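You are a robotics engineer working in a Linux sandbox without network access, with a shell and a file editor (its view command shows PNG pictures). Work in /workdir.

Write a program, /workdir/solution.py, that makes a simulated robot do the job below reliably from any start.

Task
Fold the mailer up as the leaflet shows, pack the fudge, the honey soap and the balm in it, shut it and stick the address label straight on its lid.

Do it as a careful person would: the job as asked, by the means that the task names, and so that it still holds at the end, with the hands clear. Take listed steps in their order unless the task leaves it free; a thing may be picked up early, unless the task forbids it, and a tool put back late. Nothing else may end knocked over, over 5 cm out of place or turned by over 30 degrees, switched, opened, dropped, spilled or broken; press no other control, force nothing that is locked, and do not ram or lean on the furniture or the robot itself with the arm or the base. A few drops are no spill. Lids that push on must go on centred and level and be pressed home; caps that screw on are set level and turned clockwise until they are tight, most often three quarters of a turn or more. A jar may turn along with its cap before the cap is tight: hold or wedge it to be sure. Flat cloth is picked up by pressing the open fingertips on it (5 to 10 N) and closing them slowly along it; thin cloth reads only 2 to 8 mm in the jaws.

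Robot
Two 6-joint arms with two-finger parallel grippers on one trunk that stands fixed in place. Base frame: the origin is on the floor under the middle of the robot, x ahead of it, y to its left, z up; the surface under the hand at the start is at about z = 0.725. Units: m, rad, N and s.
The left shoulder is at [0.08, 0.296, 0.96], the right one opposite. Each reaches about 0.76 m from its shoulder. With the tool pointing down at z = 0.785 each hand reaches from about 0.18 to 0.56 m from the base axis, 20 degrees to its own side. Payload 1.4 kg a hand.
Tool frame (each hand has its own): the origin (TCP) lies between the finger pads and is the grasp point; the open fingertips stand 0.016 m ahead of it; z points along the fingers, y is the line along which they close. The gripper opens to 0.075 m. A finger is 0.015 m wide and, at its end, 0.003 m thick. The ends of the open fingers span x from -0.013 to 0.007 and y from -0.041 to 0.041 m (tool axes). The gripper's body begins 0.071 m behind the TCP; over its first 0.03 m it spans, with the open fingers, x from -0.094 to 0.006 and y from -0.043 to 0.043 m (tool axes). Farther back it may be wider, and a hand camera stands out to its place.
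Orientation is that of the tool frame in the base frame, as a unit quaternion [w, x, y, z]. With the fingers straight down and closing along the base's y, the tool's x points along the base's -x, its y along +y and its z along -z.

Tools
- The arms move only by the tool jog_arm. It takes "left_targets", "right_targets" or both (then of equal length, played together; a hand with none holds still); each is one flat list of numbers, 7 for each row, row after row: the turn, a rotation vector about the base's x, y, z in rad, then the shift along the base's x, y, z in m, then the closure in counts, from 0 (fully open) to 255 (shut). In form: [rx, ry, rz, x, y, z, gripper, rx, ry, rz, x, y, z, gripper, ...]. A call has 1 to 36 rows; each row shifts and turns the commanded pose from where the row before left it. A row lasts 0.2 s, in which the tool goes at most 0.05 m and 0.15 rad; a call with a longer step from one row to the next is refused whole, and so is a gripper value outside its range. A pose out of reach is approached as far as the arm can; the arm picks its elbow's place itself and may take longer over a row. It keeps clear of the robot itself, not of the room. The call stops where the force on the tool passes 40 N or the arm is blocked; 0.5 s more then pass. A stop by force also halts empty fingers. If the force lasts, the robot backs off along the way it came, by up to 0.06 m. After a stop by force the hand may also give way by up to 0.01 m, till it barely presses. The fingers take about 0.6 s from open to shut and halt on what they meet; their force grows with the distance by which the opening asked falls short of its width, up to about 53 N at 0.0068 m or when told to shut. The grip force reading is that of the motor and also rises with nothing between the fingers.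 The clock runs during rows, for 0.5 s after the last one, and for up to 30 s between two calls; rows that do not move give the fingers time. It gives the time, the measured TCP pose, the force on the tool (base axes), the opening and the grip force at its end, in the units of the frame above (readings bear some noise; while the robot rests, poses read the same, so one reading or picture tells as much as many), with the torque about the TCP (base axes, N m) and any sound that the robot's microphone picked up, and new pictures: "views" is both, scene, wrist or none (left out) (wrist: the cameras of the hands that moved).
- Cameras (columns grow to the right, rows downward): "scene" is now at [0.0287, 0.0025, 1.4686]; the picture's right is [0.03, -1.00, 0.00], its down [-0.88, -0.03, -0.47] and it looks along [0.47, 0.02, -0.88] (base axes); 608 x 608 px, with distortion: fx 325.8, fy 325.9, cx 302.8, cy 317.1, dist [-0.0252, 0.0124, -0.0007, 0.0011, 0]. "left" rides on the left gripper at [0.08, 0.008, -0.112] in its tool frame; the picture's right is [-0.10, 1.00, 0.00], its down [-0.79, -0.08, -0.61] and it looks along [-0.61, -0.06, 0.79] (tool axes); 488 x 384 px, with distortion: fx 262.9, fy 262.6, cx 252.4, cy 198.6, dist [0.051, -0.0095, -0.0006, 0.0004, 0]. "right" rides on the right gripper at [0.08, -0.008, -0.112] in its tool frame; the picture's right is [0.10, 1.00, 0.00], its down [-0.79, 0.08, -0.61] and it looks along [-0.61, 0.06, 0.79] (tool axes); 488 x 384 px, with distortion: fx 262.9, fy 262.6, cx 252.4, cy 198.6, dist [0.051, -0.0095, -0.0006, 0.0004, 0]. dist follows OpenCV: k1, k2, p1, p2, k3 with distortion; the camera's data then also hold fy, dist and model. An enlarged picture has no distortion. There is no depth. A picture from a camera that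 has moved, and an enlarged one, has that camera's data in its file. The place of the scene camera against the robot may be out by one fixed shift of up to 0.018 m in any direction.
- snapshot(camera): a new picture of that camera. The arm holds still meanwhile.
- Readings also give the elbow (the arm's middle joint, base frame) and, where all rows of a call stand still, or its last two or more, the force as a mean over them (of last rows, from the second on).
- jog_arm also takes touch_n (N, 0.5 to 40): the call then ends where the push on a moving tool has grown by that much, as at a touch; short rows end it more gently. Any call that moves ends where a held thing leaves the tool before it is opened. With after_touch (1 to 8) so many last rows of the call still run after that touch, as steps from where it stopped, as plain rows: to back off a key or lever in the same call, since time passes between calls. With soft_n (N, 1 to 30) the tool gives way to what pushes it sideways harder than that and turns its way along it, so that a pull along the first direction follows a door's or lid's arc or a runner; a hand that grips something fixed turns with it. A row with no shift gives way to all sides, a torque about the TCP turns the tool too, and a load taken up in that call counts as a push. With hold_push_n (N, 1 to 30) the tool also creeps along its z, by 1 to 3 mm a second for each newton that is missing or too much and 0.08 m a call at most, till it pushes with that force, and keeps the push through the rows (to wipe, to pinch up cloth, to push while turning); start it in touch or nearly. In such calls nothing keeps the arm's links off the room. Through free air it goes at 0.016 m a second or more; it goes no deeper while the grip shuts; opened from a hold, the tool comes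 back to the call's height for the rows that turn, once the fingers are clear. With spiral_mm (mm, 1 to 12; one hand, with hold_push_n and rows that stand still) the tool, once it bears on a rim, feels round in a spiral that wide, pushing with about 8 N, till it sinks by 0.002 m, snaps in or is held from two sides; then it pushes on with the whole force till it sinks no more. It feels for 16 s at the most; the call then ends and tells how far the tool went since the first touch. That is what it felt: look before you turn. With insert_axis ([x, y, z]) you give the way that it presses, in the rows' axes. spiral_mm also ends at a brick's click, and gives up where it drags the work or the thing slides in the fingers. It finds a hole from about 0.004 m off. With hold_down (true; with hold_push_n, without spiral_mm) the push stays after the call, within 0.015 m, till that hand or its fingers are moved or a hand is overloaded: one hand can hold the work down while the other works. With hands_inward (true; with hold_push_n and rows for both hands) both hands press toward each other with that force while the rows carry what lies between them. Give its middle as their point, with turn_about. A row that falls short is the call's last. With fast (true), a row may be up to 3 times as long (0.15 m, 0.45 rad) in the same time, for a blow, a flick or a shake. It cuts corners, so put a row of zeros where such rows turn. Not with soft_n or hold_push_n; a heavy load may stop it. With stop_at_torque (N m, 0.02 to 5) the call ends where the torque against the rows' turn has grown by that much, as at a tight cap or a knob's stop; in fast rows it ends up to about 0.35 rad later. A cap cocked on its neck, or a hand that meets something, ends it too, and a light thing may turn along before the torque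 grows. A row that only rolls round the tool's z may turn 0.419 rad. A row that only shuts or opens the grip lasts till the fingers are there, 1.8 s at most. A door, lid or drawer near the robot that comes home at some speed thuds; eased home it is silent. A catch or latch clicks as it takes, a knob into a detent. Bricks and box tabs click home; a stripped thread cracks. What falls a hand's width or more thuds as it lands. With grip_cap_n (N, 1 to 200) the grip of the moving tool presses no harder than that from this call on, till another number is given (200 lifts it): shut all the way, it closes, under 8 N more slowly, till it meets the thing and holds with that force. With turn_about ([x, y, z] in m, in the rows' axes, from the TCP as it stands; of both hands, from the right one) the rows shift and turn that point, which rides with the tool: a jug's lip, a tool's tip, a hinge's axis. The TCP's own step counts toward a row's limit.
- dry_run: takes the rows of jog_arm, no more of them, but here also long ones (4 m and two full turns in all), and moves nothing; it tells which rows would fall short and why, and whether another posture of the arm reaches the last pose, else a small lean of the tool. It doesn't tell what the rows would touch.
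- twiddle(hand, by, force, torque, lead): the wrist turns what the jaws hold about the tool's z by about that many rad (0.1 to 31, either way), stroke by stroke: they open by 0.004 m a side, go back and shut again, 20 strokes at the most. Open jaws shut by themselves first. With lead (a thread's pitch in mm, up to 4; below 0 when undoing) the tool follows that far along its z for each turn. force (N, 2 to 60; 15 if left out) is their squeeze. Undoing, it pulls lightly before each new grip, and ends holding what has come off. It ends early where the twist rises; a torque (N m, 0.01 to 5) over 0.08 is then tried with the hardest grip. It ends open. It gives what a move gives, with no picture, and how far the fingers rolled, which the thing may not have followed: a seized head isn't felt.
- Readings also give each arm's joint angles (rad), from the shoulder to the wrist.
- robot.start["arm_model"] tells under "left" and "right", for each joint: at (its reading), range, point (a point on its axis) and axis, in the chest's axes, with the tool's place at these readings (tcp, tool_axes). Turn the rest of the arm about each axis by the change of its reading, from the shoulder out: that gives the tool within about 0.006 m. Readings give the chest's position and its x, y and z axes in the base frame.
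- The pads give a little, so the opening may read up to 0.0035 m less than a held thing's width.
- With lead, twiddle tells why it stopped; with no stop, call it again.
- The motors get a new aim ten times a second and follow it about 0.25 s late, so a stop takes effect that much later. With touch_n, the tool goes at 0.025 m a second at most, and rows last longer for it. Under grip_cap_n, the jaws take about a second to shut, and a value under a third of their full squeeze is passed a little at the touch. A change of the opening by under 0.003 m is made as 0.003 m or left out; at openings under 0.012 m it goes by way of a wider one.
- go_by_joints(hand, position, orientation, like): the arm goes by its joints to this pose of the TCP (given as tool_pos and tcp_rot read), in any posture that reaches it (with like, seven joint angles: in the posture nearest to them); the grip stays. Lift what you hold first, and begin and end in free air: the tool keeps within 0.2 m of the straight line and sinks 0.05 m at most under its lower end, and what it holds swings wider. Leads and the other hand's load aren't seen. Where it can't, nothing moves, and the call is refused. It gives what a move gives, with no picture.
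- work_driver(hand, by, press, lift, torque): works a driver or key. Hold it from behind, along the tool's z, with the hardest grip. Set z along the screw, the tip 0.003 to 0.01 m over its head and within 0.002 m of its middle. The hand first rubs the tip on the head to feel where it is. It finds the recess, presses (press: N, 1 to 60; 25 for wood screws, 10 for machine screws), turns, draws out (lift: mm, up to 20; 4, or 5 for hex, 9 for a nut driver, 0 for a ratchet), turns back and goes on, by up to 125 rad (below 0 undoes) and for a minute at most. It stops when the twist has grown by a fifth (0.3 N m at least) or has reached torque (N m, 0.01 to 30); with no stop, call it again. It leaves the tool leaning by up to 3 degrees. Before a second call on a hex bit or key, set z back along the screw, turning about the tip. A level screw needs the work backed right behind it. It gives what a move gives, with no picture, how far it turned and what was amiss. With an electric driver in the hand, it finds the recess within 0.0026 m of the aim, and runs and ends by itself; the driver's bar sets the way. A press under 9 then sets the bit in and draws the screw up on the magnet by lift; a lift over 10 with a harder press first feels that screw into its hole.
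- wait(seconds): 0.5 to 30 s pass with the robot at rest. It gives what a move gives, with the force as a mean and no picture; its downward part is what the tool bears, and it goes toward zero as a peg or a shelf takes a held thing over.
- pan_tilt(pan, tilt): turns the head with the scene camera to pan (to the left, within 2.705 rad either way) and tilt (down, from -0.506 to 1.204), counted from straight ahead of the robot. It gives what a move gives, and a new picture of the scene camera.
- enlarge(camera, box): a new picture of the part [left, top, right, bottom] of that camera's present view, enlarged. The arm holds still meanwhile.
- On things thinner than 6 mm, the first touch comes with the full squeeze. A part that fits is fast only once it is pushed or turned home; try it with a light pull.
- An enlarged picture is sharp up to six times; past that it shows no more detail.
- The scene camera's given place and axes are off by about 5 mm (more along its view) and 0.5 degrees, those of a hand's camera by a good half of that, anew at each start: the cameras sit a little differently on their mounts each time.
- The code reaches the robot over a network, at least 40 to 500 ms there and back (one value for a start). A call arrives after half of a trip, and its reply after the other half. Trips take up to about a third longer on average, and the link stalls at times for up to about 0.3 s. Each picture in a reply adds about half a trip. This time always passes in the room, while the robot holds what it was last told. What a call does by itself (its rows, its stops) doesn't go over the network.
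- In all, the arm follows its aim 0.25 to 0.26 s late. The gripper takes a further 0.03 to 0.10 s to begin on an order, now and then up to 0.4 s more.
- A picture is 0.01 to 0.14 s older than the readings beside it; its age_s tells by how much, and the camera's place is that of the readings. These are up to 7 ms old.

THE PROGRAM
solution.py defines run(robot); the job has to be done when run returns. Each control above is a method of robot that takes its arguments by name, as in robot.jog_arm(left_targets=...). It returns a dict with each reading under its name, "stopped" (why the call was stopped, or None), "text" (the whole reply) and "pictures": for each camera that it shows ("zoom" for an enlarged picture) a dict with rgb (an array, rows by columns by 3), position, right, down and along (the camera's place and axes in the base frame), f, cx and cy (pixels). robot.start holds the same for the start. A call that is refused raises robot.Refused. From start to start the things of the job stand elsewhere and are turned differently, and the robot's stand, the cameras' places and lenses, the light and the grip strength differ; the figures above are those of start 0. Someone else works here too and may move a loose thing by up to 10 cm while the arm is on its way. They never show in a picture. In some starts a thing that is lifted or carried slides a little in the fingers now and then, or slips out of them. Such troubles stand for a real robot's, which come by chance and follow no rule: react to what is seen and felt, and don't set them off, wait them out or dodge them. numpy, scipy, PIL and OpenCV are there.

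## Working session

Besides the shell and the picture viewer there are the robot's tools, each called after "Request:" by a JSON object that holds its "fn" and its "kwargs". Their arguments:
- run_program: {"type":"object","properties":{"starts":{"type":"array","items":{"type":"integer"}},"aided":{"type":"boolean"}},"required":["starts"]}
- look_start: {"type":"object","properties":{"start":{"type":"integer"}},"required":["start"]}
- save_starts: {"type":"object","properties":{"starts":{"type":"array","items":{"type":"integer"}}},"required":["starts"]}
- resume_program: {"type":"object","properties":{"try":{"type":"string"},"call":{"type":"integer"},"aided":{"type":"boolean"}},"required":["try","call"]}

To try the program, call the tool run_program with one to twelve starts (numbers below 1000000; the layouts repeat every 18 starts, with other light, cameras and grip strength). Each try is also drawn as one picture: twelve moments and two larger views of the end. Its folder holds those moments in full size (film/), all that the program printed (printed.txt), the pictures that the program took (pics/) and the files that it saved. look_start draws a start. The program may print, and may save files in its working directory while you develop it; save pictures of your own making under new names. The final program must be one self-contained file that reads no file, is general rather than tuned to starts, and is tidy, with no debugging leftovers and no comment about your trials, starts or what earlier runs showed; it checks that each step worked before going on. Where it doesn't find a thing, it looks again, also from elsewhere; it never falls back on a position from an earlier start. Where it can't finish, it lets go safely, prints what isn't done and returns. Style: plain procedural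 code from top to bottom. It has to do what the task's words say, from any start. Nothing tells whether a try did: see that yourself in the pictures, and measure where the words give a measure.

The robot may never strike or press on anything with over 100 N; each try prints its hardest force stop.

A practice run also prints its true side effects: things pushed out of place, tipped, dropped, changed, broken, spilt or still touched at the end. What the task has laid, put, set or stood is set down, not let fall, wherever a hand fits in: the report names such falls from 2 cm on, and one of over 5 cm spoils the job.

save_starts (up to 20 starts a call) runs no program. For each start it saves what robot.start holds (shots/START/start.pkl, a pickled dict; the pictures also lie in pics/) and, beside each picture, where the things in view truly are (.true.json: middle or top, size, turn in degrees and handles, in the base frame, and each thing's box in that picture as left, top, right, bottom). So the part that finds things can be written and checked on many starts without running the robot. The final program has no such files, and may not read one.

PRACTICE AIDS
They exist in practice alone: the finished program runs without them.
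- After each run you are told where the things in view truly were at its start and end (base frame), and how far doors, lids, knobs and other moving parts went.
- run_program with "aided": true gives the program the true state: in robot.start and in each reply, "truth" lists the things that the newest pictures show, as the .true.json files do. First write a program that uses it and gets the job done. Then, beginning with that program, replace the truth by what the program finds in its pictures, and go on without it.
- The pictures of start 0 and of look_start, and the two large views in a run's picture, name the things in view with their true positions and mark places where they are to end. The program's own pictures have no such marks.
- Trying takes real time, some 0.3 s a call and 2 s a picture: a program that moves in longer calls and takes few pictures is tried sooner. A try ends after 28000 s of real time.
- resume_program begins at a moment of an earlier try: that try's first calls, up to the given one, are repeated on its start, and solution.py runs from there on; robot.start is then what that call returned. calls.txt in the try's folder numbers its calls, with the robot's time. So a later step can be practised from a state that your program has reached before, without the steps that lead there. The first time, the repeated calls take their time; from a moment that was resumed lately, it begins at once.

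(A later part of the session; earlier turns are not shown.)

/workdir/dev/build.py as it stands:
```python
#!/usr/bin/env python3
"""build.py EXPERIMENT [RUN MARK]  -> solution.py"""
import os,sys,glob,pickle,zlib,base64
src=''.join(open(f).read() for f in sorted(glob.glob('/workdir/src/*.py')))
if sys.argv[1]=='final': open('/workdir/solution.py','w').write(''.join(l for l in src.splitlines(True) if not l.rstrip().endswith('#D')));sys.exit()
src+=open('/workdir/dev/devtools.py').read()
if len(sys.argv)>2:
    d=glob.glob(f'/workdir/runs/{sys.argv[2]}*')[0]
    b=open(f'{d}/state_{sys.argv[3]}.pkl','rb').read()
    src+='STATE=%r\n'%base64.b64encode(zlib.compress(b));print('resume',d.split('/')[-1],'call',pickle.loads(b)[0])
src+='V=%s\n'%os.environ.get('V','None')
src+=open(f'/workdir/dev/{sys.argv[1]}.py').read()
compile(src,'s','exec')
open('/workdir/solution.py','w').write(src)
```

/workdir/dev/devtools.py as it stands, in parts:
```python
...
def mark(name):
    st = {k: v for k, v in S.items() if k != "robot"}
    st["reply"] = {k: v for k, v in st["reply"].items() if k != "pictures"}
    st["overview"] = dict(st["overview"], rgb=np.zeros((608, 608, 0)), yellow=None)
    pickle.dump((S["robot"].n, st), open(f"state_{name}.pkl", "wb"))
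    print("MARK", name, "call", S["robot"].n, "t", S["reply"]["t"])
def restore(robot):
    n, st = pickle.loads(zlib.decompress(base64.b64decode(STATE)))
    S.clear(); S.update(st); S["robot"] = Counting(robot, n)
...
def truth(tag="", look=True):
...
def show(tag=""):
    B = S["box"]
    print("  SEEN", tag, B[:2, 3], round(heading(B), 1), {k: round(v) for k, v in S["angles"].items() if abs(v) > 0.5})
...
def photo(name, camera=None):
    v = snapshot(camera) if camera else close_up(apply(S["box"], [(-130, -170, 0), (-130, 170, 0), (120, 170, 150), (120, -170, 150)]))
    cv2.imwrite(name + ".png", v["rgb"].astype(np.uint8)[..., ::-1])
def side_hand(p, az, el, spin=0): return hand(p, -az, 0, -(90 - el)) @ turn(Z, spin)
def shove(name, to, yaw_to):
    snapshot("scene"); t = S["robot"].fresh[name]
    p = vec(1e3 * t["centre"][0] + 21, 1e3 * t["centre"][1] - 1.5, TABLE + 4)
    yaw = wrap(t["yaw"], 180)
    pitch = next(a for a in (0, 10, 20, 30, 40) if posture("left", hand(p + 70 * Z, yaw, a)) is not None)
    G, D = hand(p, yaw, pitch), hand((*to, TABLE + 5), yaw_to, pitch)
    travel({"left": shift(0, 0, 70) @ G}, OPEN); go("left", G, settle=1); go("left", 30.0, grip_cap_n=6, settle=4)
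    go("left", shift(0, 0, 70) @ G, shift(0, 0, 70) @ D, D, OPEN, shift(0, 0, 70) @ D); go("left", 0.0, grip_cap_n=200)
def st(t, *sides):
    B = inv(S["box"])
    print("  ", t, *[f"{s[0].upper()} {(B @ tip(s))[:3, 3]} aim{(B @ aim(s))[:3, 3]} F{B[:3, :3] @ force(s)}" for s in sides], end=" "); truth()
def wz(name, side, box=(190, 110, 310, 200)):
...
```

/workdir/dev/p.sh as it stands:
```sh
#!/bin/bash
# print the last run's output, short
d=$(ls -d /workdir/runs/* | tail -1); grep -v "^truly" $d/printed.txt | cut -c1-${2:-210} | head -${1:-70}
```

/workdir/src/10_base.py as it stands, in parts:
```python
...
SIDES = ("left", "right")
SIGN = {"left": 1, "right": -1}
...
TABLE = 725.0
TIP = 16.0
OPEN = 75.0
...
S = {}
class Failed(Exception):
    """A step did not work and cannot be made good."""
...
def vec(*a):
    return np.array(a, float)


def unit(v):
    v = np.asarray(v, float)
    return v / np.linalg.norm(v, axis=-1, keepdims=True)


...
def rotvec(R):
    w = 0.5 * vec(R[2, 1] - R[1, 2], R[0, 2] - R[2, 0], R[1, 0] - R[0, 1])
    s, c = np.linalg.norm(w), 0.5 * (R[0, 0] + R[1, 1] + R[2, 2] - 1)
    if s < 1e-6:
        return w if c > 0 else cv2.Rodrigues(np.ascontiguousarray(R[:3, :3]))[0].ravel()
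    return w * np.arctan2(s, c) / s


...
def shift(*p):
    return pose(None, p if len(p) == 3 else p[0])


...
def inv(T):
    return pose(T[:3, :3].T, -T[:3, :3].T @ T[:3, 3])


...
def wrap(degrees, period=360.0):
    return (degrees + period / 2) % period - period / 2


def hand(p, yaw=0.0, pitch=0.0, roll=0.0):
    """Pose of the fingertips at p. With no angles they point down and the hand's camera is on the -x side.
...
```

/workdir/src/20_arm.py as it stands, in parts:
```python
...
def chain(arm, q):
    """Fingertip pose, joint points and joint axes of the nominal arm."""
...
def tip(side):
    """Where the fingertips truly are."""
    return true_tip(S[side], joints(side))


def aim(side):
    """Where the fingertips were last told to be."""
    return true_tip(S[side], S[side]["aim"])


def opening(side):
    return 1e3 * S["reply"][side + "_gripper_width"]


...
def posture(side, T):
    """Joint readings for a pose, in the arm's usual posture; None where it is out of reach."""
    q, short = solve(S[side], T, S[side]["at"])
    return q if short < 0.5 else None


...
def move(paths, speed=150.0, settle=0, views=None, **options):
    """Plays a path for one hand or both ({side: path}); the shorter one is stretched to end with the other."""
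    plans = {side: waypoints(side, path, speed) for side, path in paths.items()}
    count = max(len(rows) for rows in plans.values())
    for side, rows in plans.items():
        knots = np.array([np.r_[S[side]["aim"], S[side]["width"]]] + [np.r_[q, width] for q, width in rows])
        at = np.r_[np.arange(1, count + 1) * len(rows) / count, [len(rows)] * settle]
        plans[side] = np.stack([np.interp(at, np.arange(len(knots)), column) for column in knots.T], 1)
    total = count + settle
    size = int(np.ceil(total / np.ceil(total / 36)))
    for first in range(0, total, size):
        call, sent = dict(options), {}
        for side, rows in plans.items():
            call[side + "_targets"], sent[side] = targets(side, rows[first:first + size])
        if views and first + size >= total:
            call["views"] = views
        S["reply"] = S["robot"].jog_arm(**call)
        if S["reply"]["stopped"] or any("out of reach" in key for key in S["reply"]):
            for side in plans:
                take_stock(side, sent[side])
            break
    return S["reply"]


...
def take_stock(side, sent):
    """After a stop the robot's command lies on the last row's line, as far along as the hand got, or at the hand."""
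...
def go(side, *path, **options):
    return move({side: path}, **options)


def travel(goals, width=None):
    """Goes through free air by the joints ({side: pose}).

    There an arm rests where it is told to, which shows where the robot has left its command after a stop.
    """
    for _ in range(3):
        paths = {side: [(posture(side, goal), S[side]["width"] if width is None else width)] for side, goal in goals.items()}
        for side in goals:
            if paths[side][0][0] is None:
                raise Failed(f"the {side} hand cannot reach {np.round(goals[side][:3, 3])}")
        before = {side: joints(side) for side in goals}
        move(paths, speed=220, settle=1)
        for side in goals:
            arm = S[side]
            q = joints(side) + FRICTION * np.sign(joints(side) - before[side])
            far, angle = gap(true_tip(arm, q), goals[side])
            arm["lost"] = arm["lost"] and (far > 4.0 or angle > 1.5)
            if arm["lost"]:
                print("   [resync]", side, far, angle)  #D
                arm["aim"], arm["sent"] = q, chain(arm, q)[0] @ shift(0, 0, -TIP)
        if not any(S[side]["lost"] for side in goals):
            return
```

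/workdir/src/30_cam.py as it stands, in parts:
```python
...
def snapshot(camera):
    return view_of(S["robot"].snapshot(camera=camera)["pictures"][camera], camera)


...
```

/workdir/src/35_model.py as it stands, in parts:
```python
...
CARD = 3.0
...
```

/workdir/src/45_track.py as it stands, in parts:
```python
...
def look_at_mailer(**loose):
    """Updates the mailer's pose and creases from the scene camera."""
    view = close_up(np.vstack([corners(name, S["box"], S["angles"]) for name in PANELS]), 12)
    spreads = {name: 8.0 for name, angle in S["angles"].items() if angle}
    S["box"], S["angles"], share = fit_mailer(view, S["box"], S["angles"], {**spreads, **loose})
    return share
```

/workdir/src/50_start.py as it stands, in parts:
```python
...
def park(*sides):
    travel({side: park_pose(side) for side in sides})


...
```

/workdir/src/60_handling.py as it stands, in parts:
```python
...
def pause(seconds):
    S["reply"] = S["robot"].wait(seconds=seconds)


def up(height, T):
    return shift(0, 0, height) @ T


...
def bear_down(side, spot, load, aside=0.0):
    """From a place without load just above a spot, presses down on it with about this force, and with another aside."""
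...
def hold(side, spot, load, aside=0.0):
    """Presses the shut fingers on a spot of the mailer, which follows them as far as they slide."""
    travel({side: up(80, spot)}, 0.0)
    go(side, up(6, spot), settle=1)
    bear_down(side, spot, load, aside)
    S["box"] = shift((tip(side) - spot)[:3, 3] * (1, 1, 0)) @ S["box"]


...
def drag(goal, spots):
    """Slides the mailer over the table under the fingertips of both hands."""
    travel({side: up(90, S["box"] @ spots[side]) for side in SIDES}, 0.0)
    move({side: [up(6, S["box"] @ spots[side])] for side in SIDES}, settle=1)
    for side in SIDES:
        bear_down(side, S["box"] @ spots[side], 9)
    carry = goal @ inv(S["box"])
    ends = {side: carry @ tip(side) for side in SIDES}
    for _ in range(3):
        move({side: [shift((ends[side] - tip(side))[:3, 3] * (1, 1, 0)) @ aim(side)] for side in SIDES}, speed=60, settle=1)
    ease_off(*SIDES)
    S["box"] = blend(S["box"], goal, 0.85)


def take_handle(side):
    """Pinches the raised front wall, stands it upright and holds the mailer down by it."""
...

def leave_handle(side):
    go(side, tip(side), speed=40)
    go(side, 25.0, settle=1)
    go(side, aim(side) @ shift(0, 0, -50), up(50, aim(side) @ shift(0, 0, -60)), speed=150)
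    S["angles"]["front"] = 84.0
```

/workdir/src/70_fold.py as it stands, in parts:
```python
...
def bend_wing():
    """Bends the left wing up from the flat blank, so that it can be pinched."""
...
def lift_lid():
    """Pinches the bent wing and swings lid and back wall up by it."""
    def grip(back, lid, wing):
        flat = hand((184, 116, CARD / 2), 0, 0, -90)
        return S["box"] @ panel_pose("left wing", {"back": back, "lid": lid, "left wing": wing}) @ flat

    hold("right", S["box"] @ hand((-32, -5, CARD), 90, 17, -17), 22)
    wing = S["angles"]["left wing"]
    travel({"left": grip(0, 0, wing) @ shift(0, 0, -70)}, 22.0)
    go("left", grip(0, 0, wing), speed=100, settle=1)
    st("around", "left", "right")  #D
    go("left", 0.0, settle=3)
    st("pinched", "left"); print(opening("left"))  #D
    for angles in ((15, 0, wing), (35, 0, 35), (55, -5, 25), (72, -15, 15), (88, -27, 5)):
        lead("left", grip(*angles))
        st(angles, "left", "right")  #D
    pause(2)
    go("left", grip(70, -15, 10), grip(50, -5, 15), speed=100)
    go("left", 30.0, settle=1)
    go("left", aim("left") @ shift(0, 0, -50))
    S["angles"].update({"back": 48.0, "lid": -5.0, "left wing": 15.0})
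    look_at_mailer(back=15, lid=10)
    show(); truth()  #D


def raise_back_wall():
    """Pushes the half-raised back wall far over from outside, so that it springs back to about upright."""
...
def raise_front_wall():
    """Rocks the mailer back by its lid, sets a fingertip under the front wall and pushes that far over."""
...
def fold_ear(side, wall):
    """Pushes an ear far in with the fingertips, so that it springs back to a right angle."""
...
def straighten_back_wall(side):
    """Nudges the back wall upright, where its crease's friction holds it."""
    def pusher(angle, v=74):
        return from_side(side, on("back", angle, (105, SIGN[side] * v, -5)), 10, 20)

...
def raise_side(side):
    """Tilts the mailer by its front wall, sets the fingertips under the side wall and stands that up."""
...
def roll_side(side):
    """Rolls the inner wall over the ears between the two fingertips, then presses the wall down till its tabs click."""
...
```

Request:
{"fn": "resume_program", "kwargs": {"try": "064_start0", "call": 43, "aided": true}}

```text
start 0: the program ran to its end; ended at 112 s after 16 calls; force stops 1, the hardest at 44 N; side effects: gift is still touched; picture: runs/072_start0/film.png
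truly, at the start (base frame, m): mailer middle [0.406, -0.031, 0.726], turned -90.0 degrees; fudge middle [0.55, 0.192, 0.734], turned 158.0 degrees; mailer inside top [0.41, -0.031, 0.728], turned -90.0 degrees; honey soap middle [0.38, 0.367, 0.734], turned -55.0 degrees; balm middle [0.502, 0.295, 0.734], turned 175.0 degrees; address label middle [0.464, -0.336, 0.8], turned -123.0 degrees; mailer left inner wall middle [0.405, 0.164, 0.726], turned to 0.0 degrees (shut 90.0, open 0.0); mailer left wall top middle [0.405, 0.129, 0.726], turned to 0.0 degrees (shut 90.0, open 0.0); mailer left outer wall middle [0.406, 0.094, 0.726], turned to -0.0 degrees (shut 90.0, open 0.0); label feeder middle [0.498, -0.358, 0.762], turned -123.0 degrees; mailer left front ear middle [0.319, 0.084, 0.726], turned to -0.0 degrees (shut 90.0, open 0.0); mailer left back ear middle [0.492, 0.085, 0.726], turned to 0.0 degrees (shut 90.0, open 0.0); mailer left lid wing middle [0.58, 0.075, 0.726], turned to 0.0 degrees (shut 90.0, open 0.0); mailer front wall middle [0.318, -0.031, 0.726], turned to 0.0 degrees (shut 90.0, open 0.0); mailer right inner wall middle [0.406, -0.225, 0.726], turned to 0.0 degrees (shut 90.0, open 0.0); mailer back wall middle [0.494, -0.03, 0.726], turned to -0.0 degrees (shut 90.0, open 0.0)
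truly, at the end (base frame, m): mailer middle [0.333, -0.015, 0.726], turned -87.0 degrees; fudge middle [0.55, 0.192, 0.734], turned 158.0 degrees; mailer inside top [0.337, -0.015, 0.728], turned -87.0 degrees; honey soap middle [0.38, 0.367, 0.734], turned -55.0 degrees; balm middle [0.502, 0.295, 0.734], turned 175.0 degrees; mailer front wall middle [0.246, -0.02, 0.727], turned to 0.2 degrees (shut 90.0, open 0.0); mailer right front ear middle [0.254, -0.135, 0.727], turned to 0.1 degrees (shut 90.0, open 0.0); mailer right outer wall middle [0.341, -0.14, 0.727], turned to 0.0 degrees (shut 90.0, open 0.0); mailer back wall middle [0.421, -0.01, 0.726], turned to -0.0 degrees (shut 90.0, open 0.0); mailer left front ear middle [0.24, 0.094, 0.727], turned to 0.0 degrees (shut 90.0, open 0.0); mailer left outer wall middle [0.326, 0.11, 0.727], turned to 0.1 degrees (shut 90.0, open 0.0); mailer right wall top middle [0.343, -0.175, 0.727], turned to 1.1 degrees (shut 90.0, open 0.0); mailer right back ear middle [0.427, -0.124, 0.727], turned to 0.1 degrees (shut 90.0, open 0.0); mailer left inner wall middle [0.322, 0.179, 0.727], turned to -0.0 degrees (shut 90.0, open 0.0); mailer left wall top middle [0.324, 0.145, 0.727], turned to 0.6 degrees (shut 90.0, open 0.0); mailer left back ear middle [0.413, 0.105, 0.727], turned to 0.1 degrees (shut 90.0, open 0.0)
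truly, parts that move: mailer left inner wall turns from 90 (shut) to 0 (open) degrees: 0 at the start, 0 to 0 on the way, -0 at the end; mailer left wall top turns from 90 (shut) to 0 (open) degrees: 0 at the start, 0 to 0.6 on the way, 0.6 at the end; mailer left outer wall turns from 90 (shut) to 0 (open) degrees: -0 at the start, -0 to 0.1 on the way, 0.1 at the end; mailer left front ear turns from 90 (shut) to 0 (open) degrees: -0 at the start, -0 to -0 on the way, 0 at the end; mailer left back ear turns from 90 (shut) to 0 (open) degrees: 0 at the start, 0 to 0.1 on the way, 0.1 at the end; mailer left lid wing turns from 90 (shut) to 0 (open) degrees: 0 at the start, 0 to 0 on the way, 0 at the end; mailer front wall turns from 90 (shut) to 0 (open) degrees: 0 at the start, 0 to 0.2 on the way, 0.2 at the end; mailer right inner wall turns from 90 (shut) to 0 (open) degrees: 0 at the start, 0 to 0 on the way, -0 at the end
  44 travel right tip [ -32.1 -182.1  124.7] aim [ -32.3 -181.9  125. ] F [ 2.8  2.  -0.6] w 0.0
every row is in reach
  46 drift right tip [ -21.3 -175.8  131. ] aim [ -32.3 -181.9  125. ] F [-3.3 -1.6 -0.3] w 0.0
t: 92.2
left_tool_pos: [0.2744, 0.4898, 0.9956]
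left_tcp_rot: [0.019, -0.198, 0.98, 0.023]
left_contact_force: [-0.6, -0.6, -1.9]
left_torque: [0.03, 0.01, 0.03]
left_gripper_width: 0.0
left_gripper_force: 40.3
left_joint angles: [-0.668, 0.164, 0.0, 1.578, 1.342, 1.595, -0.271]
left_elbow: [0.1101,
  47 gbj right tip [ -33.1 -181.1  124.8] aim [ -32.3 -181.9  125. ] F [ 2.2  1.6 -0.9] w 0.0
(30, 0, 0) [ 0.  -0.6  0.5] (np.float64(0.7851575348966324), np.float64(0.5732859814363895))
(0, 30, 0) [ 0.5  0.3 -0.7] (np.float64(0.9331182080391407), np.float64(0.5555180675069746))
(0, 0, 30) [ 1.4 -0.7  1.4] (np.float64(2.1065617548201856), np.float64(0.4080548157204819))
(-30, 0, 0) [-1.5  1.6  0.1] (np.float64(2.200617726429687), np.float64(0.16192530796670027))
(0, -30, 0) [-1.2  0.4 -0.3] (np.float64(1.319381700650162), np.float64(0.3293525251083642))
(0, 0, -30) [-1.3 -1.2 -3.7] (np.float64(4.095991651667028), np.float64(0.19065017570881324))
  57  right tip [-32.   -5.    1.3] aim [-47.3 -14.6  -9.8] F [-4.1 -2.8 27.4] w 0.0
  58  left tip [  1.9 276.6 126.7] aim [  1.4 273.3 125. ] F [ 3.7 -1.1  0.1] w 0.0
   [stop] 59 stopped in row 6 (right hand): the force on the tool passed its limit at 44 N (the readings are from after the stop); the commanded pose is now the me
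stopped in row 6 (right hand): the force on the tool passed its limit at 44 N (the readings are from after the stop); the commanded pose is now the measured one
  59  left tip [  2.3 293.1 127.6] aim [  2.3 293.1 127.6] F [-1.1  0.5 -1. ] w 0.0
  59  right tip [-27.3  -4.9   3.1] aim [-27.3  -4.9   3.1] F [-4.2 -2.9 15.9] w 0.0
```

```bash
cd /workdir; python - <<'EOF'
import re
p='src/20_arm.py'; s=open(p).read()
a=s.index('def travel(')
s=s[:a]+'''def travel(goals, width=None):
    """Goes through free air by the joints ({side: pose}). After a stop, the robot is told the goal outright as well."""
    postures = {side: posture(side, goal) for side, goal in goals.items()}
    for side, q in postures.items():
        if q is None:
            raise Failed(f"the {side} hand cannot reach {np.round(goals[side][:3, 3])}")
    move({side: [(q, S[side]["width"] if width is None else width)] for side, q in postures.items()}, speed=220, settle=1)
    for side, q in postures.items():
        if S[side]["lost"]:
            T = chain(S[side], q)[0] @ shift(0, 0, -TIP)
            w = rotvec(T)
            half = np.linalg.norm(w) / 2
            S["reply"] = S["robot"].go_by_joints(hand=side, position=(T[:3, 3] / 1e3).tolist(), like=np.insert(q, 2, 0.0).tolist(),
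                                                 orientation=np.r_[np.cos(half), np.sin(half) * unit(w)].tolist())
            S[side].update(aim=q, sent=T, lost=False)
'''
s=s.replace('''            for side in plans:
                take_stock(side, sent[side])
            break''','''            for side in SIDES:
                if side in plans or f"{side} hand" in (S["reply"]["stopped"] or ""):
                    take_stock(side, sent.get(side))
                S[side]["lost"] = True
            break''')
open(p,'w').write(s)
p='src/10_base.py'; s=open(p).read()
s=re.sub(r'FRICTION = .*\n','',s); open(p,'w').write(s)
p='src/70_fold.py'; s=open(p).read()
s=s.replace('''    hold("right", S["box"] @ hand((-32, -5, CARD), 90, 17, -17), 22)
    wing = S["angles"]["left wing"]
    travel({"left": grip(0, 0, wing) @ shift(0, 0, -70)}, 22.0)
    go("left", grip(0, 0, wing), speed=100, settle=1)
    st("around", "left", "right")  #D
    go("left", 0.0, settle=3)
''','''    wing = S["angles"]["left wing"]
    travel({"left": grip(0, 0, wing) @ shift(0, 0, -70)}, 22.0)
    go("left", grip(0, 0, wing), speed=100, settle=1)
    st("around", "left", "right")  #D
    go("left", 0.0, settle=3)
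    hold("right", S["box"] @ hand((-32, -5, CARD), 90, 17, -17), 22)
''')
open(p,'w').write(s)
p='dev/devtools.py'; s=open(p).read()
a=s.index('def shove'); b=s.index('def st(')
s=s[:a]+'''def shove(name, to, yaw_to):
    snapshot("scene"); t = S["robot"].fresh[name]
    p = vec(1e3 * t["centre"][0] + 21, 1e3 * t["centre"][1] - 1.5, TABLE + 4)
    yaw = wrap(t["yaw"], 180)
    pitch = next(a for a in (0, 10, 20, 30, 40) if posture("left", hand(p + 70 * Z, yaw, a)) is not None)
    G, D = hand(p, yaw, pitch), hand((*to, TABLE + 5), yaw_to, pitch)
    travel({"left": shift(0, 0, 70) @ G}, OPEN); go("left", G, 62.0, settle=1); go("left", 0.0, grip_cap_n=6)
    for _ in range(3): print("  grip", S["reply"]["t"], opening("left"), S["reply"]["left_gripper_force"]); pause(0.5)
    go("left", shift(0, 0, 35) @ G, shift(0, 0, 35) @ D, D, settle=1); print(opening("left"), S["reply"]["left_gripper_force"])
    go("left", 65.0, shift(0, 0, 70) @ D, grip_cap_n=200)
'''+s[b:]
open(p,'w').write(s)
EOF
cat > dev/y3.py <<'EOF'
def run(robot):
    restore(robot)
    for s in SIDES: S[s]["lost"] = False
    shove("fudge", (470, 440), 60); park("left")
    bend_wing(); mark("wing")
    if S["angles"]["left wing"] < 20: return
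    lift_lid(); mark("lid")
    raise_back_wall(); mark("back")
    drag(shift(405, 10, TABLE), {s: hand((-5, SIGN[s] * 125, CARD), -SIGN[s] * 90, 14) for s in SIDES}); park(*SIDES)
    print(look_at_mailer()); show(); mark("p2")
    raise_front_wall(); mark("front")
EOF
python dev/build.py y3 064 p1
```

```text
resume 064_start0 call 43
```

Request:
{"fn": "resume_program", "kwargs": {"try": "064_start0", "call": 43, "aided": true}}

```text
start 0: the program ran to its end; ended at 313 s after 160 calls; force stops 0; side effects: none; picture: runs/073_start0/film.png
truly, at the start (base frame, m): mailer middle [0.406, -0.031, 0.726], turned -90.0 degrees; fudge middle [0.55, 0.192, 0.734], turned 158.0 degrees; mailer inside top [0.41, -0.031, 0.728], turned -90.0 degrees; honey soap middle [0.38, 0.367, 0.734], turned -55.0 degrees; balm middle [0.502, 0.295, 0.734], turned 175.0 degrees; address label middle [0.464, -0.336, 0.8], turned -123.0 degrees; mailer left inner wall middle [0.405, 0.164, 0.726], turned to 0.0 degrees (shut 90.0, open 0.0); mailer left wall top middle [0.405, 0.129, 0.726], turned to 0.0 degrees (shut 90.0, open 0.0); mailer left outer wall middle [0.406, 0.094, 0.726], turned to -0.0 degrees (shut 90.0, open 0.0); label feeder middle [0.498, -0.358, 0.762], turned -123.0 degrees; mailer left front ear middle [0.319, 0.084, 0.726], turned to -0.0 degrees (shut 90.0, open 0.0); mailer left back ear middle [0.492, 0.085, 0.726], turned to 0.0 degrees (shut 90.0, open 0.0); mailer left lid wing middle [0.58, 0.075, 0.726], turned to 0.0 degrees (shut 90.0, open 0.0); mailer front wall middle [0.318, -0.031, 0.726], turned to 0.0 degrees (shut 90.0, open 0.0); mailer right inner wall middle [0.406, -0.225, 0.726], turned to 0.0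 degrees (shut 90.0, open 0.0); mailer back wall middle [0.494, -0.03, 0.726], turned to -0.0 degrees (shut 90.0, open 0.0)
truly, at the end (base frame, m): mailer middle [0.388, 0.008, 0.726], turned -88.0 degrees; fudge middle [0.449, 0.441, 0.734], turned -120.0 degrees; mailer inside top [0.392, 0.008, 0.728], turned -88.0 degrees; honey soap middle [0.38, 0.367, 0.734], turned -55.0 degrees; balm middle [0.502, 0.295, 0.734], turned 175.0 degrees; address label middle [0.464, -0.336, 0.8], turned -123.0 degrees; label feeder middle [0.498, -0.358, 0.762], turned -123.0 degrees; mailer left inner wall middle [0.382, 0.202, 0.727], turned to -0.0 degrees (shut 90.0, open 0.0); mailer right inner wall middle [0.394, -0.186, 0.727], turned to -0.0 degrees (shut 90.0, open 0.0); mailer left wall top middle [0.383, 0.167, 0.727], turned to 0.3 degrees (shut 90.0, open 0.0); mailer left front ear middle [0.323, 0.121, 0.756], turned to -5.2 degrees (shut 90.0, open 0.0); mailer right wall top middle [0.393, -0.152, 0.727], turned to 0.5 degrees (shut 90.0, open 0.0); mailer right front ear middle [0.33, -0.109, 0.756], turned to -5.2 degrees (shut 90.0, open 0.0)
truly, parts that move: mailer left inner wall turns from 90 (shut) to 0 (open) degrees: 0 at the start, 0 to 0 on the way, -0 at the end; mailer left wall top turns from 90 (shut) to 0 (open) degrees: 0 at the start, 0 to 0.6 on the way, 0.3 at the end; mailer left outer wall turns from 90 (shut) to 0 (open) degrees: -0 at the start, -0 to 0.9 on the way, 0.1 at the end; mailer left front ear turns from 90 (shut) to 0 (open) degrees: -0 at the start, -17.3 to -0 on the way, -5.2 at the end; mailer left back ear turns from 90 (shut) to 0 (open) degrees: 0 at the start, -27.9 to 0.1 on the way, -9.3 at the end; mailer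 left lid wing turns from 90 (shut) to 0 (open) degrees: 0 at the start, 0 to 77 on the way, 27 at the end; mailer front wall turns from 90 (shut) to 0 (open) degrees: 0 at the start, 0 to 142.7 on the way, 84.2 at the end; mailer right inner wall turns from 90 (shut) to 0 (open) degrees: 0 at the start, 0 to 0 on the way, -0 at the end
,0 Lw=27 Rbe=-13 Rt=1
MARK back call 140 t 231.4
0.8360071301247772
  SEEN  [400.3   6.7] 0.2 {'left wing': 29, 'back': 78, 'lid': -26}
MARK p2 call 153 t 253.3
   under R [-107.9  -27.7    1. ] aim[-109.   -26.9   -3.4] F[-2.1 -2.3  5.6] L [125.3  20.1  65.4] aim[125.3  16.6  61.3] F[ 0.2 -0.2  1.4] T 162  box[384, 8, 746],-89,19 B=68 Lbe=-7 Lw=27 L=-26 T=-1
   held R [-111.7  -26.3    0.9] aim[-113.3  -25.7   -3.4] F[-1.3 -1.8  5.1] L [ 5.  -7.9  1.4] aim[ -7.1   3.8 -16.3] F[-0.2  1.4 23.1] T 172  box[383, 8, 726],-89,0 B=68 F=26 Lbe=-9 Lo=1 L=-26 Rbe=-9 Ro=1 Rt=1
  SEEN  [404.3   6.8] 0.8 {'left wing': 29, 'back': 69, 'lid': -29, 'front': 27}
   30 R [-116.5  -26.     7.9] aim[-112.3  -24.3    9.7] F[ 0.2  2.9 -3.8] T 174  box[383, 8, 726],-89,0 B=68 F=18 Lbe=-9 Lo=1 L=-26 Rbe=-9 Ro=1 Rt=1
   42 R [-110.2  -26.    21.3] aim[-98.8 -23.5  26.9] F[-3.3  0.7 -4.9] T 176  box[383, 8, 726],-89,0 B=68 F=30 Lbe=-9 Lo=1 L=-26 Rbe=-9 Ro=1 Rt=1
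   55 R [-103.6  -26.8   29.3] aim[-81.  -23.   41.1] F[-10.    0.2  -1.1] T 178  box[383, 7, 726],-89,0 B=68 F=38 Lbe=-9 Lo=1 L=-26 Rbe=-9 Ro=1 Rt=1
   72 R [-68.9 -26.6  48.8] aim[-54.2 -23.2  58.6] F[-4.   1.5 -4.3] T 180  box[388, 7, 726],-88,0 B=69 F=72 Lbe=-9 Lo=1 L=-26 Rbe=-9
   88 R [-61.  -27.1  50.4] aim[-48.3 -22.   58.5] F[-4.3 -0.6 -1. ] T 182  box[388, 7, 726],-88,0 B=69 F=81 Lbe=-9 Lo=1 L=-26 Rbe=-9
   102 R [-48.8 -26.9  51.3] aim[-38.9 -20.4  57. ] F[-3.3 -0.5  0.9] T 184  box[388, 7, 726],-88,0 B=69 F=95 Lbe=-9 Lo=1 L=-26 Rbe=-9
   115 R [-37.6 -19.4  49.4] aim[-31.2 -19.   52.1] F[-3.2  1.8  0.4] T 186  box[388, 7, 726],-88,0 B=69 F=108 Lbe=-9 Lo=1 L=-26 Rbe=-9
   127 R [-29.9 -23.2  44.4] aim[-25.8 -24.8  44.6] F[-4.3  0.1  3.7] T 188  box[388, 7, 726],-88,0 B=69 F=118 Lbe=-9 Lo=1 L=-26 Rbe=-9
   137 R [-23.1 -23.   39.4] aim[-21.3 -26.7  37.1] F[-3.8 -1.1  4.3] T 190  box[388, 7, 726],-88,0 B=69 F=128 Lbe=-9 L=-26 Rbe=-9
   145 R [-18.1 -23.3  34.9] aim[-18.9 -28.8  29.9] F[-4.1  0.8  7.3] T 192  box[388, 7, 726],-88,0 B=69 F=136 Lbe=-9 Lfe=-3 L=-26 Rbe=-9 Rfe=-3
   150 R [-16.3 -23.5  32.5] aim[-18.9 -30.6  24. ] F[-5.5  0.6  9.8] T 194  box[388, 7, 726],-88,0 B=69 F=140 Lbe=-9 Lfe=-10 L=-26 Rbe=-9 Rfe=-10
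   152 R [-15.  -23.6  30.5] aim[-19.8 -32.2  19.1] F[-6.   2.2  9.5] T 196  box[388, 7, 726],-88,0 B=69 F=142 Lbe=-9 Lfe=-15 L=-26 Rbe=-9 Rfe=-15
  SEEN  [409.    6.3] 1.6 {'left wing': 29, 'back': 70, 'lid': -27, 'front': 82}
T 203  box[388, 8, 726],-88,0 Lfe=-5 Rfe=-5
MARK front call 203 t 312.1
```

```bash
cd /workdir; dev/p.sh 32 200
cat > dev/y4.py <<'EOF'
def run(robot):
    restore(robot)
    take_handle("left"); mark("hl")
    for wall in ("front", "back"): fold_ear("right", wall)
    park("right"); leave_handle("left"); park("left")
    look_at_mailer(); show(); truth(); mark("rears")
    take_handle("right")
    for wall in ("front", "back"): fold_ear("left", wall)
    look_at_mailer(); show(); truth(); mark("lears")
    straighten_back_wall("left"); truth()
    raise_side("left"); mark("raised")
    roll_side("left"); mark("lside")
EOF
python dev/build.py y4 073 front
```

```text
  grip 95.9 47.9 9.8
  grip 97.0 47.9 9.5
  grip 98.2 47.9 9.6
47.9 9.3
   in L [185.3 132.8   1.6] aim[188.4  99.3   7.2] F[ 3.1 10.   4.5] T 64  box[331, -15, 727],-87,0
   bent L [188.9  90.7  59.3] aim[187.   88.4  55.3] F[-3.8  1.3  1.1] T 67  box[331, -15, 727],-87,0 Lw=24
0.7716390423572744
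  SEEN  [352.  -16.3] 3.2 {'left wing': 26}
   in L [185.1 127.9   1.3] aim[188.3  93.6   5.4] F[-2.1 12.5  5.4] T 78  box[331, -15, 727],-87,0 Lw=23
   bent L [185.9  94.3  31.6] aim[187.   88.3  29.7] F[-4.6  3.6  0.2] T 81  box[331, -15, 727],-87,0 Lw=77
0.7573529411764706
  SEEN  [352.2 -16.2] 3.2 {'left wing': 45}
  SEEN  [352.2 -16.3] 3.2 {'left wing': 45}
T 88  box[331, -15, 727],-87,0 Rt=1
MARK wing call 88 t 168.9
   around L [184.8 108.5  31. ] aim[184.  106.   25.6] F[ 0.4 -1.1  0.7] R [ -76.6 -461.7  256.6] aim[ -78.2 -460.   255. ] F[ 1.5 -1.1  0.7] T 91  box[331, -15, 727],-87,0 Lw=42
   pinched L [191.3 116.   28.8] aim[191.9 113.6  25.6] F[-1.2  0.6  1. ] T 96  box[331, -16, 726],-87,0 Lw=45
2.1
   (15, 0, np.float64(45.222986772345294)) L [180.4 111.6  54.3] aim[174.7 103.4  55.3] F[ 6.3  3.5 -0.9] R [-32.   -5.    1.8] aim[-47.6 -12.8 -10.9] F[-4.3 -0.5 23.6] T 98  box[331, -16, 726],-87,0 
   (35, 0, 35) L [158.7 115.2  85. ] aim[143.2 102.7  91.3] F[ 6.7  2.5 -3.5] R [-32.   -5.    1.8] aim[-47.6 -12.8 -10.9] F[-4.3 -0.7 24.2] T 100  box[331, -16, 726],-87,0 B=23 Lw=39 L=14
   (55, -5, 25) L [129.4 118.1 111.2] aim[105.1 103.7 116.9] F[ 3.2  4.3 -4.3] R [-32.   -5.    1.8] aim[-47.6 -12.8 -10.9] F[-3.7 -1.2 22.3] T 102  box[332, -16, 727],-87,0 B=48 Lw=28 L=5
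   (72, -15, 15) L [111.3 116.1 121.8] aim[ 77.8 105.2 124.8] F[ 4.5  7.8 -0.3] R [-32.1  -7.2   1.5] aim[-47.6 -12.8 -10.9] F[-4.2 -2.4 24.1] T 104  box[332, -19, 727],-88,0 B=66 Lw=19 L=-5
   (88, -27, 5) L [ 89.9 115.8 124.6] aim[ 53.4 111.4 123. ] F[ 6.5  6.8 -4.2] R [-31.6  -8.9   1.4] aim[-47.6 -12.8 -10.9] F[-4.  -1.9 23.1] T 106  box[333, -21, 727],-89,0 B=89 Lw=9 L=-25
  SEEN  [354.  -21.8] 1.2 {'left wing': 28, 'back': 41, 'lid': -9}
T 112  box[333, -21, 726],-89,0 B=42 Lw=27 Rt=1
MARK lid call 112 t 199.2
   behind L [117.4  78.4  37. ] aim[117.4  74.   36.6] F[ 2.3  0.3 -1. ] T 114  box[333, -21, 726],-89,0 B=42 Lw=27 L=-10
   70 L [85.4 73.5 55.6] aim[82.7 70.  55.8] F[ 5.2  1.4 -3. ] T 116  box[333, -21, 726],-89,0 B=68 Lw=27 L=-10
   88 L [65.9 73.9 58.2] aim[62.1 70.6 56.6] F[ 6.   1.6 -2.3] T 118  box[333, -21, 726],-89,0 B=87 Lw=27 L=-10
   102 L [53.6 74.9 54. ] aim[48.1 70.9 53.1] F[ 5.  -0.  -2.2] T 120  box[333, -21, 726],-89,0 B=100 Lw=27 L=-10
   114 L [42.6 72.7 53.8] aim[35.6 70.3 50.8] F[ 5.5 -0.1 -1.3] T 122  box[333, -21, 726],-89,0 B=112 Lw=27 L=-10
   126 L [35.  72.4 49.9] aim[24.  72.  44.3] F[7.2 1.4 1.2] T 124  box[333, -21, 726],-89,0 B=120 Lw=27 L=-16
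resume 073_start0 call 203
```

Request:
{"fn": "resume_program", "kwargs": {"try": "073_start0", "call": 203, "aided": true}}

```text
start 0: the program crashed; ended at 432 s after 74 calls; force stops 0; side effects: gift front is still touched; picture: runs/074_start0/film.png
truly, at the start (base frame, m): mailer middle [0.406, -0.031, 0.726], turned -90.0 degrees; fudge middle [0.55, 0.192, 0.734], turned 158.0 degrees; mailer inside top [0.41, -0.031, 0.728], turned -90.0 degrees; honey soap middle [0.38, 0.367, 0.734], turned -55.0 degrees; balm middle [0.502, 0.295, 0.734], turned 175.0 degrees; address label middle [0.464, -0.336, 0.8], turned -123.0 degrees; mailer left inner wall middle [0.405, 0.164, 0.726], turned to 0.0 degrees (shut 90.0, open 0.0); mailer left wall top middle [0.405, 0.129, 0.726], turned to 0.0 degrees (shut 90.0, open 0.0); mailer left outer wall middle [0.406, 0.094, 0.726], turned to -0.0 degrees (shut 90.0, open 0.0); label feeder middle [0.498, -0.358, 0.762], turned -123.0 degrees; mailer left front ear middle [0.319, 0.084, 0.726], turned to -0.0 degrees (shut 90.0, open 0.0); mailer left back ear middle [0.492, 0.085, 0.726], turned to 0.0 degrees (shut 90.0, open 0.0); mailer left lid wing middle [0.58, 0.075, 0.726], turned to 0.0 degrees (shut 90.0, open 0.0); mailer front wall middle [0.318, -0.031, 0.726], turned to 0.0 degrees (shut 90.0, open 0.0); mailer right inner wall middle [0.406, -0.225, 0.726], turned to 0.0 degrees (shut 90.0, open 0.0); mailer back wall middle [0.494, -0.03, 0.726], turned to -0.0 degrees (shut 90.0, open 0.0)
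truly, at the end (base frame, m): mailer middle [0.397, 0.012, 0.726], turned -89.0 degrees; fudge middle [0.449, 0.441, 0.734], turned -120.0 degrees; honey soap middle [0.38, 0.367, 0.734], turned -55.0 degrees; balm middle [0.502, 0.295, 0.734], turned 175.0 degrees; address label middle [0.464, -0.336, 0.8], turned -123.0 degrees; mailer front wall middle [0.34, 0.011, 0.758], turned to 90.3 degrees (shut 90.0, open 0.0); mailer right front ear middle [0.366, -0.08, 0.757], turned to 86.9 degrees (shut 90.0, open 0.0); mailer left back ear middle [0.444, 0.103, 0.765], turned to 87.9 degrees (shut 90.0, open 0.0); mailer left lid wing middle [0.519, 0.116, 0.824], turned to 27.0 degrees (shut 90.0, open 0.0); mailer right outer wall middle [0.398, -0.113, 0.727], turned to 0.3 degrees (shut 90.0, open 0.0); mailer right back ear middle [0.446, -0.079, 0.765], turned to 86.9 degrees (shut 90.0, open 0.0); mailer left front ear middle [0.364, 0.102, 0.757], turned to 87.5 degrees (shut 90.0, open 0.0); mailer left outer wall middle [0.395, 0.137, 0.727], turned to 0.3 degrees (shut 90.0, open 0.0); mailer left wall top middle [0.395, 0.171, 0.727], turned to 0.3 degrees (shut 90.0, open 0.0); mailer right wall top middle [0.398, -0.148, 0.727], turned to 0.5 degrees (shut 90.0, open 0.0); mailer back wall middle [0.468, 0.012, 0.755], turned to 62.3 degrees (shut 90.0, open 0.0)
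truly, parts that move: mailer left inner wall turns from 90 (shut) to 0 (open) degrees: 0 at the start, 0 to 0 on the way, -0 at the end; mailer left wall top turns from 90 (shut) to 0 (open) degrees: 0 at the start, 0 to 0.6 on the way, 0.3 at the end; mailer left outer wall turns from 90 (shut) to 0 (open) degrees: -0 at the start, -0 to 0.9 on the way, 0.3 at the end; mailer left front ear turns from 90 (shut) to 0 (open) degrees: -0 at the start, -17.3 to 150.9 on the way, 87.5 at the end; mailer left back ear turns from 90 (shut) to 0 (open) degrees: 0 at the start, -27.9 to 151.6 on the way, 87.9 at the end; mailer left lid wing turns from 90 (shut) to 0 (open) degrees: 0 at the start, 0 to 77 on the way, 27 at the end; mailer front wall turns from 90 (shut) to 0 (open) degrees: 0 at the start, 0 to 142.7 on the way, 90.3 at the end; mailer right inner wall turns from 90 (shut) to 0 (open) degrees: 0 at the start, 0 to 0 on the way, -0 at the end
   handle L [-57.3  44.1  29.8] aim[-65.9  50.5  18.6] F[ 0.9 -1.  11.7] T 211  box[391, 7, 727],-88,0 B=69 F=90 Lbe=-9 Lfe=-5 Lw=27 Rfe=-5
  SEEN  [412.2   5.6] 1.8 {'left wing': 29, 'back': 70, 'lid': -27, 'front': 92}
2.3
MARK hl call 211 t 325.3
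   ear R [-29.8 -57.4  29.8] aim[-35.2 -54.8  28.8] F[-0.5 -0.5  0.1] T 222  box[392, 8, 727],-88,0 B=69 F=90 Lfe=-5 Rbe=-9 Rfe=150
   ear R [ 46.8 -54.8  38.7] aim[ 47.8 -53.8  36.1] F[-1.  -1.3 -0.2] T 234  box[391, 8, 726],-88,0 B=63 F=90 Lfe=-5 L=-25 Rbe=150 Rfe=87
  SEEN  [412.4  10.3] 1.8 {'left wing': 28, 'back': 65, 'lid': -27, 'front': 84, 'right front ear': 88, 'right back ear': 91}
T 242  box[391, 12, 726],-88,0 Lfe=-5
MARK rears call 242 t 377.1
   handle R [-57.7 -40.5  27.8] aim[-65.8 -49.2  17.9] F[-3.5 -3.2 13.1] T 251  box[395, 12, 726],-89,0 B=64 F=90 Lfe=-5 L=-25 Rbe=87 Rfe=87
  SEEN  [416.4  10.7] 1.3 {'left wing': 29, 'back': 65, 'lid': -27, 'front': 92, 'right front ear': 88, 'right back ear': 92}
2.3
   ear L [-28.8  58.7  30.4] aim[-34.6  52.8  27.9] F[-0.8  0.9  0.9] T 262  box[397, 11, 726],-89,0 B=64 F=90 Lbe=-9 Lfe=151 Rbe=87 Rfe=87
   ear L [50.5 54.8 38.3] aim[51.9 51.4 34.7] F[-0.4  1.   1.5] T 274  box[397, 12, 726],-89,0 B=62 F=90 Lbe=152 Lfe=88 Lw=27 Rbe=87 Rfe=87
  SEEN  [417.8  10.1] 0.5 {'left wing': 29, 'back': 63, 'lid': -27, 'front': 93, 'right front ear': 88, 'right back ear': 92, 'left front ear': 88, 'left back ear': 91}
T 277  box[397, 12, 726],-89,0 F=90 Lbe=88 Lfe=88 Lw=27 Rbe=87 Rfe=87
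MARK lears call 277 t 431.4
Traceback (most recent call last):
  File "solution.py", line 1110, in run
    straighten_back_wall("left"); truth()
    ~~~~~~~~~~~~~~~~~~~~^^^^^^^^
  File "solution.py", line 950, in straighten_back_wall
    travel({side: up(40, pusher(58, 170))}, 0.0)
    ~~~~~~^^^^^^^^^^^^^^^^^^^^^^^^^^^^^^^^^^^^^^
  File "solution.py", line 303, in travel
    raise Failed(f"the {side} hand cannot reach {np.round(goals[side][:3, 3])}")
<run_path>.Failed: the left hand cannot reach [504. 181. 804.]
```

```bash
cd /workdir; sed -i 's/(105, SIGN\[side\] \* v, -5)), 10, 20)/(103, SIGN[side] * v, -5)), -10, 20)/' src/70_fold.py
cat > dev/y4.py <<'EOF'
def run(robot):
    restore(robot)
    straighten_back_wall("left"); truth()
    raise_side("left"); mark("raised")
    roll_side("left"); mark("lside")
EOF
python dev/build.py y4 074 lears
```

```text
resume 074_start0 call 277
```

Request:
{"fn": "resume_program", "kwargs": {"try": "074_start0", "call": 277, "aided": true}}

```text
start 0: the program ran to its end; ended at 504 s after 63 calls; force stops 0; side effects: none; picture: runs/075_start0/film.png
truly, at the start (base frame, m): mailer middle [0.406, -0.031, 0.726], turned -90.0 degrees; fudge middle [0.55, 0.192, 0.734], turned 158.0 degrees; mailer inside top [0.41, -0.031, 0.728], turned -90.0 degrees; honey soap middle [0.38, 0.367, 0.734], turned -55.0 degrees; balm middle [0.502, 0.295, 0.734], turned 175.0 degrees; address label middle [0.464, -0.336, 0.8], turned -123.0 degrees; mailer left inner wall middle [0.405, 0.164, 0.726], turned to 0.0 degrees (shut 90.0, open 0.0); mailer left wall top middle [0.405, 0.129, 0.726], turned to 0.0 degrees (shut 90.0, open 0.0); mailer left outer wall middle [0.406, 0.094, 0.726], turned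 to -0.0 degrees (shut 90.0, open 0.0); label feeder middle [0.498, -0.358, 0.762], turned -123.0 degrees; mailer left front ear middle [0.319, 0.084, 0.726], turned to -0.0 degrees (shut 90.0, open 0.0); mailer left back ear middle [0.492, 0.085, 0.726], turned to 0.0 degrees (shut 90.0, open 0.0); mailer left lid wing middle [0.58, 0.075, 0.726], turned to 0.0 degrees (shut 90.0, open 0.0); mailer front wall middle [0.318, -0.031, 0.726], turned to 0.0 degrees (shut 90.0, open 0.0); mailer right inner wall middle [0.406, -0.225, 0.726], turned to 0.0 degrees (shut 90.0, open 0.0); mailer back wall middle [0.494, -0.03, 0.726], turned to -0.0 degrees (shut 90.0, open 0.0)
truly, at the end (base frame, m): mailer middle [0.404, 0.002, 0.726], turned -91.0 degrees; fudge middle [0.449, 0.441, 0.734], turned -120.0 degrees; mailer inside top [0.408, 0.002, 0.728], turned -91.0 degrees; honey soap middle [0.38, 0.367, 0.734], turned -55.0 degrees; balm middle [0.502, 0.295, 0.734], turned 175.0 degrees; address label middle [0.464, -0.336, 0.8], turned -123.0 degrees; label feeder middle [0.498, -0.358, 0.762], turned -123.0 degrees; mailer right inner wall middle [0.4, -0.191, 0.742], turned to 0.3 degrees (shut 90.0, open 0.0); mailer right wall top middle [0.4, -0.157, 0.736], turned to 1.0 degrees (shut 90.0, open 0.0)
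truly, parts that move: mailer left inner wall turns from 90 (shut) to 0 (open) degrees: 0 at the start, 0 to 119.1 on the way, 90.8 at the end; mailer left wall top turns from 90 (shut) to 0 (open) degrees: 0 at the start, 0 to 89.8 on the way, 88.5 at the end; mailer left outer wall turns from 90 (shut) to 0 (open) degrees: -0 at the start, -0 to 90.5 on the way, 89.6 at the end; mailer left front ear turns from 90 (shut) to 0 (open) degrees: -0 at the start, -5.2 to 150.9 on the way, 89.5 at the end; mailer left back ear turns from 90 (shut) to 0 (open) degrees: 0 at the start, -9.4 to 151.6 on the way, 89.5 at the end; mailer left lid wing turns from 90 (shut) to 0 (open) degrees: 0 at the start, 0 to 27 on the way, 27 at the end; mailer front wall turns from 90 (shut) to 0 (open) degrees: 0 at the start, 0 to 92.3 on the way, 90.6 at the end; mailer right inner wall turns from 90 (shut) to 0 (open) degrees: 0 at the start, 0 to 0.3 on the way, 0.3 at the end
4 50.2] F[ 2.4 -0.8  0.1] T 304  box[400, 6, 726],-91,0 B=80 F=90 Lbe=95 Lfe=90 Li=26 Lo=90 Lt=71 Rbe=87 Rfe=86 Ro=9
   (91, 68, 50) L [26.1 69.4 39.1] aim[29.9 64.5 37.4] F[-3.5  2.8  4.2] T 306  box[400, 6, 726],-91,0 B=81 F=90 Lbe=96 Lfe=90 Li=48 Lo=90 Lt=74 Rbe=87 Rfe=86 Ro=9
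   (91, 78, 66) L [35.1 74.  29. ] aim[36.1 71.  26. ] F[-1.6  1.3  2.2] T 308  box[401, 5, 726],-92,0 B=81 F=90 Lbe=92 Lfe=90 Li=76 Lo=90 Lt=70 Rbe=87 Rfe=86 Ro=9
   (91, 77, 86) L [36.8 82.2 25.6] aim[33.8 80.  19.9] F[ 1.  -1.2  1.3] T 310  box[401, 5, 726],-92,0 B=81 F=90 Lbe=92 Lfe=90 Li=98 Lo=90 Lt=67 Rbe=87 Rfe=86 Ro=9
   (90, 72, 102) L [34.7 86.8 25.3] aim[28.1 85.7 16.2] F[0.  0.6 3.5] T 312  box[400, 6, 726],-91,0 B=82 F=90 Lbe=91 Lfe=90 Li=110 Lo=90 Lt=67 Rbe=87 Rfe=86 Ro=9
   squeezed L [34.7 82.2 26. ] aim[28.1 85.7 16.2] F[0.2 0.5 2.2] T 318  box[403, 1, 727],-90,0 B=82 F=91 Lbe=90 Lfe=90 Li=118 Lw=27 Lo=90 Lt=62 L=-25 Rbe=86
9.700000000000001
   1 L [35.4 84.3 27.5] aim[32.2 83.6 21.6] F[ 0.7 -0.5 -1.8] T 320  box[402, 1, 727],-90,0 B=82 F=91 Lbe=90 Lfe=90 Li=119 Lw=27 Lo=90 Lt=60 L=-25 Rbe=86
   2 L [33.5 84.5 25.2] aim[29.8 85.  17.2] F[ 0.2 -0.5  5.1] T 322  box[402, 1, 727],-90,0 B=82 F=91 Lbe=90 Lfe=90 Li=119 Lw=27 Lo=90 Lt=61 L=-25 Rbe=86
   3 L [34.8 83.9 25.4] aim[27.3 86.4 12.8] F[-4.3  2.7 10.8] T 324  box[402, 1, 726],-90,0 B=82 F=91 Lbe=90 Lfe=90 Li=117 Lw=27 Lo=90 Lt=63 L=-25 Rbe=86
   4 L [35.1 85.1 24.4] aim[24.8 87.8  8.5] F[-3.   0.9 13.8] T 326  box[402, 1, 726],-90,0 B=82 F=91 Lbe=90 Lfe=90 Li=115 Lw=27 Lo=90 Lt=65 L=-25 Rbe=86
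   5 L [35.7 84.8 23.1] aim[22.3 89.3  4.1] F[-8.3  3.5 21.2] T 328  box[402, 1, 726],-90,0 B=82 F=91 Lbe=90 Lfe=90 Li=112 Lw=27 Lo=90 Lt=68 L=-25 Rbe=86
   6 L [37.2 84.1 22.3] aim[19.8 90.7 -0.1] F[-8.2  1.  24.9] T 330  box[403, 0, 726],-91,0 B=83 F=91 Lbe=90 Lfe=90 Li=103 Lw=27 Lo=90 Lt=77 L=-25 Rbe=86
   [note] 331 heard: click, click
   7 L [37.2 83.  21.6] aim[17.2 92.2 -4.4] F[-9.6  3.5 28.9] T 332  box[403, 0, 726],-91,0 B=83 F=91 Lbe=90 Lfe=90 Li=99 Lw=27 Lo=90 Lt=82 L=-25 Rbe=86
   8 L [38.1 84.1 20.3] aim[17.2 92.2 -6.4] F[-11.7   1.9  29.6] T 334  box[403, 0, 726],-91,0 B=84 F=91 Lbe=90 Lfe=90 Li=92 Lw=27 Lo=90 Lt=88 L=-25 Rbe=86
  SEEN  [424.9  -0.6] -0.6 {'left wing': 27, 'back': 89, 'lid': -27, 'front': 88, 'right front ear': 88, 'right back ear': 95, 'left front ear': 88, 'left back ear': 92, 'left outer': 89, 'left top': 88, 'left inner': 90}
T 340  box[404, 2, 726],-91,0 Rt=1
MARK lside call 340 t 502.7
```

```bash
cd /workdir; python - <<'EOF'
p='src/60_handling.py'; s=open(p).read()
s=s.replace('''def leave_handle(side):''','''def take_side_wall(side):
    """Pinches a finished side wall and holds the mailer down by it."""
    G = S["box"] @ hand((-25, SIGN[side] * 88.5, 32), 0, 8)
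    travel({side: up(30, G @ shift(0, 0, -50))}, 34.0)
    go(side, G @ shift(0, 0, -50), G, speed=100, settle=1)
    go(side, 0.0, settle=4, grip_cap_n=20)
    bear_down(side, G, 8)
    look_at_mailer()
    S["handle"] = inv(S["box"]) @ tip(side)
    st("wall", side); show(); print(opening(side))  #D


def leave_handle(side):''')
s=s.replace('''    go(side, 25.0, settle=1)
    go(side, aim(side) @ shift(0, 0, -50), up''','''    go(side, 28.0, settle=1, grip_cap_n=200)
    go(side, aim(side) @ shift(0, 0, -50), up''')
open(p,'w').write(s)
EOF
cat > dev/y4.py <<'EOF'
def run(robot):
    restore(robot)
    take_side_wall("left")
    raise_side("right"); mark("raised")
    roll_side("right"); mark("rside")
    photo("done")
EOF
python dev/build.py y4 075 lside
```

```text
resume 075_start0 call 340
```

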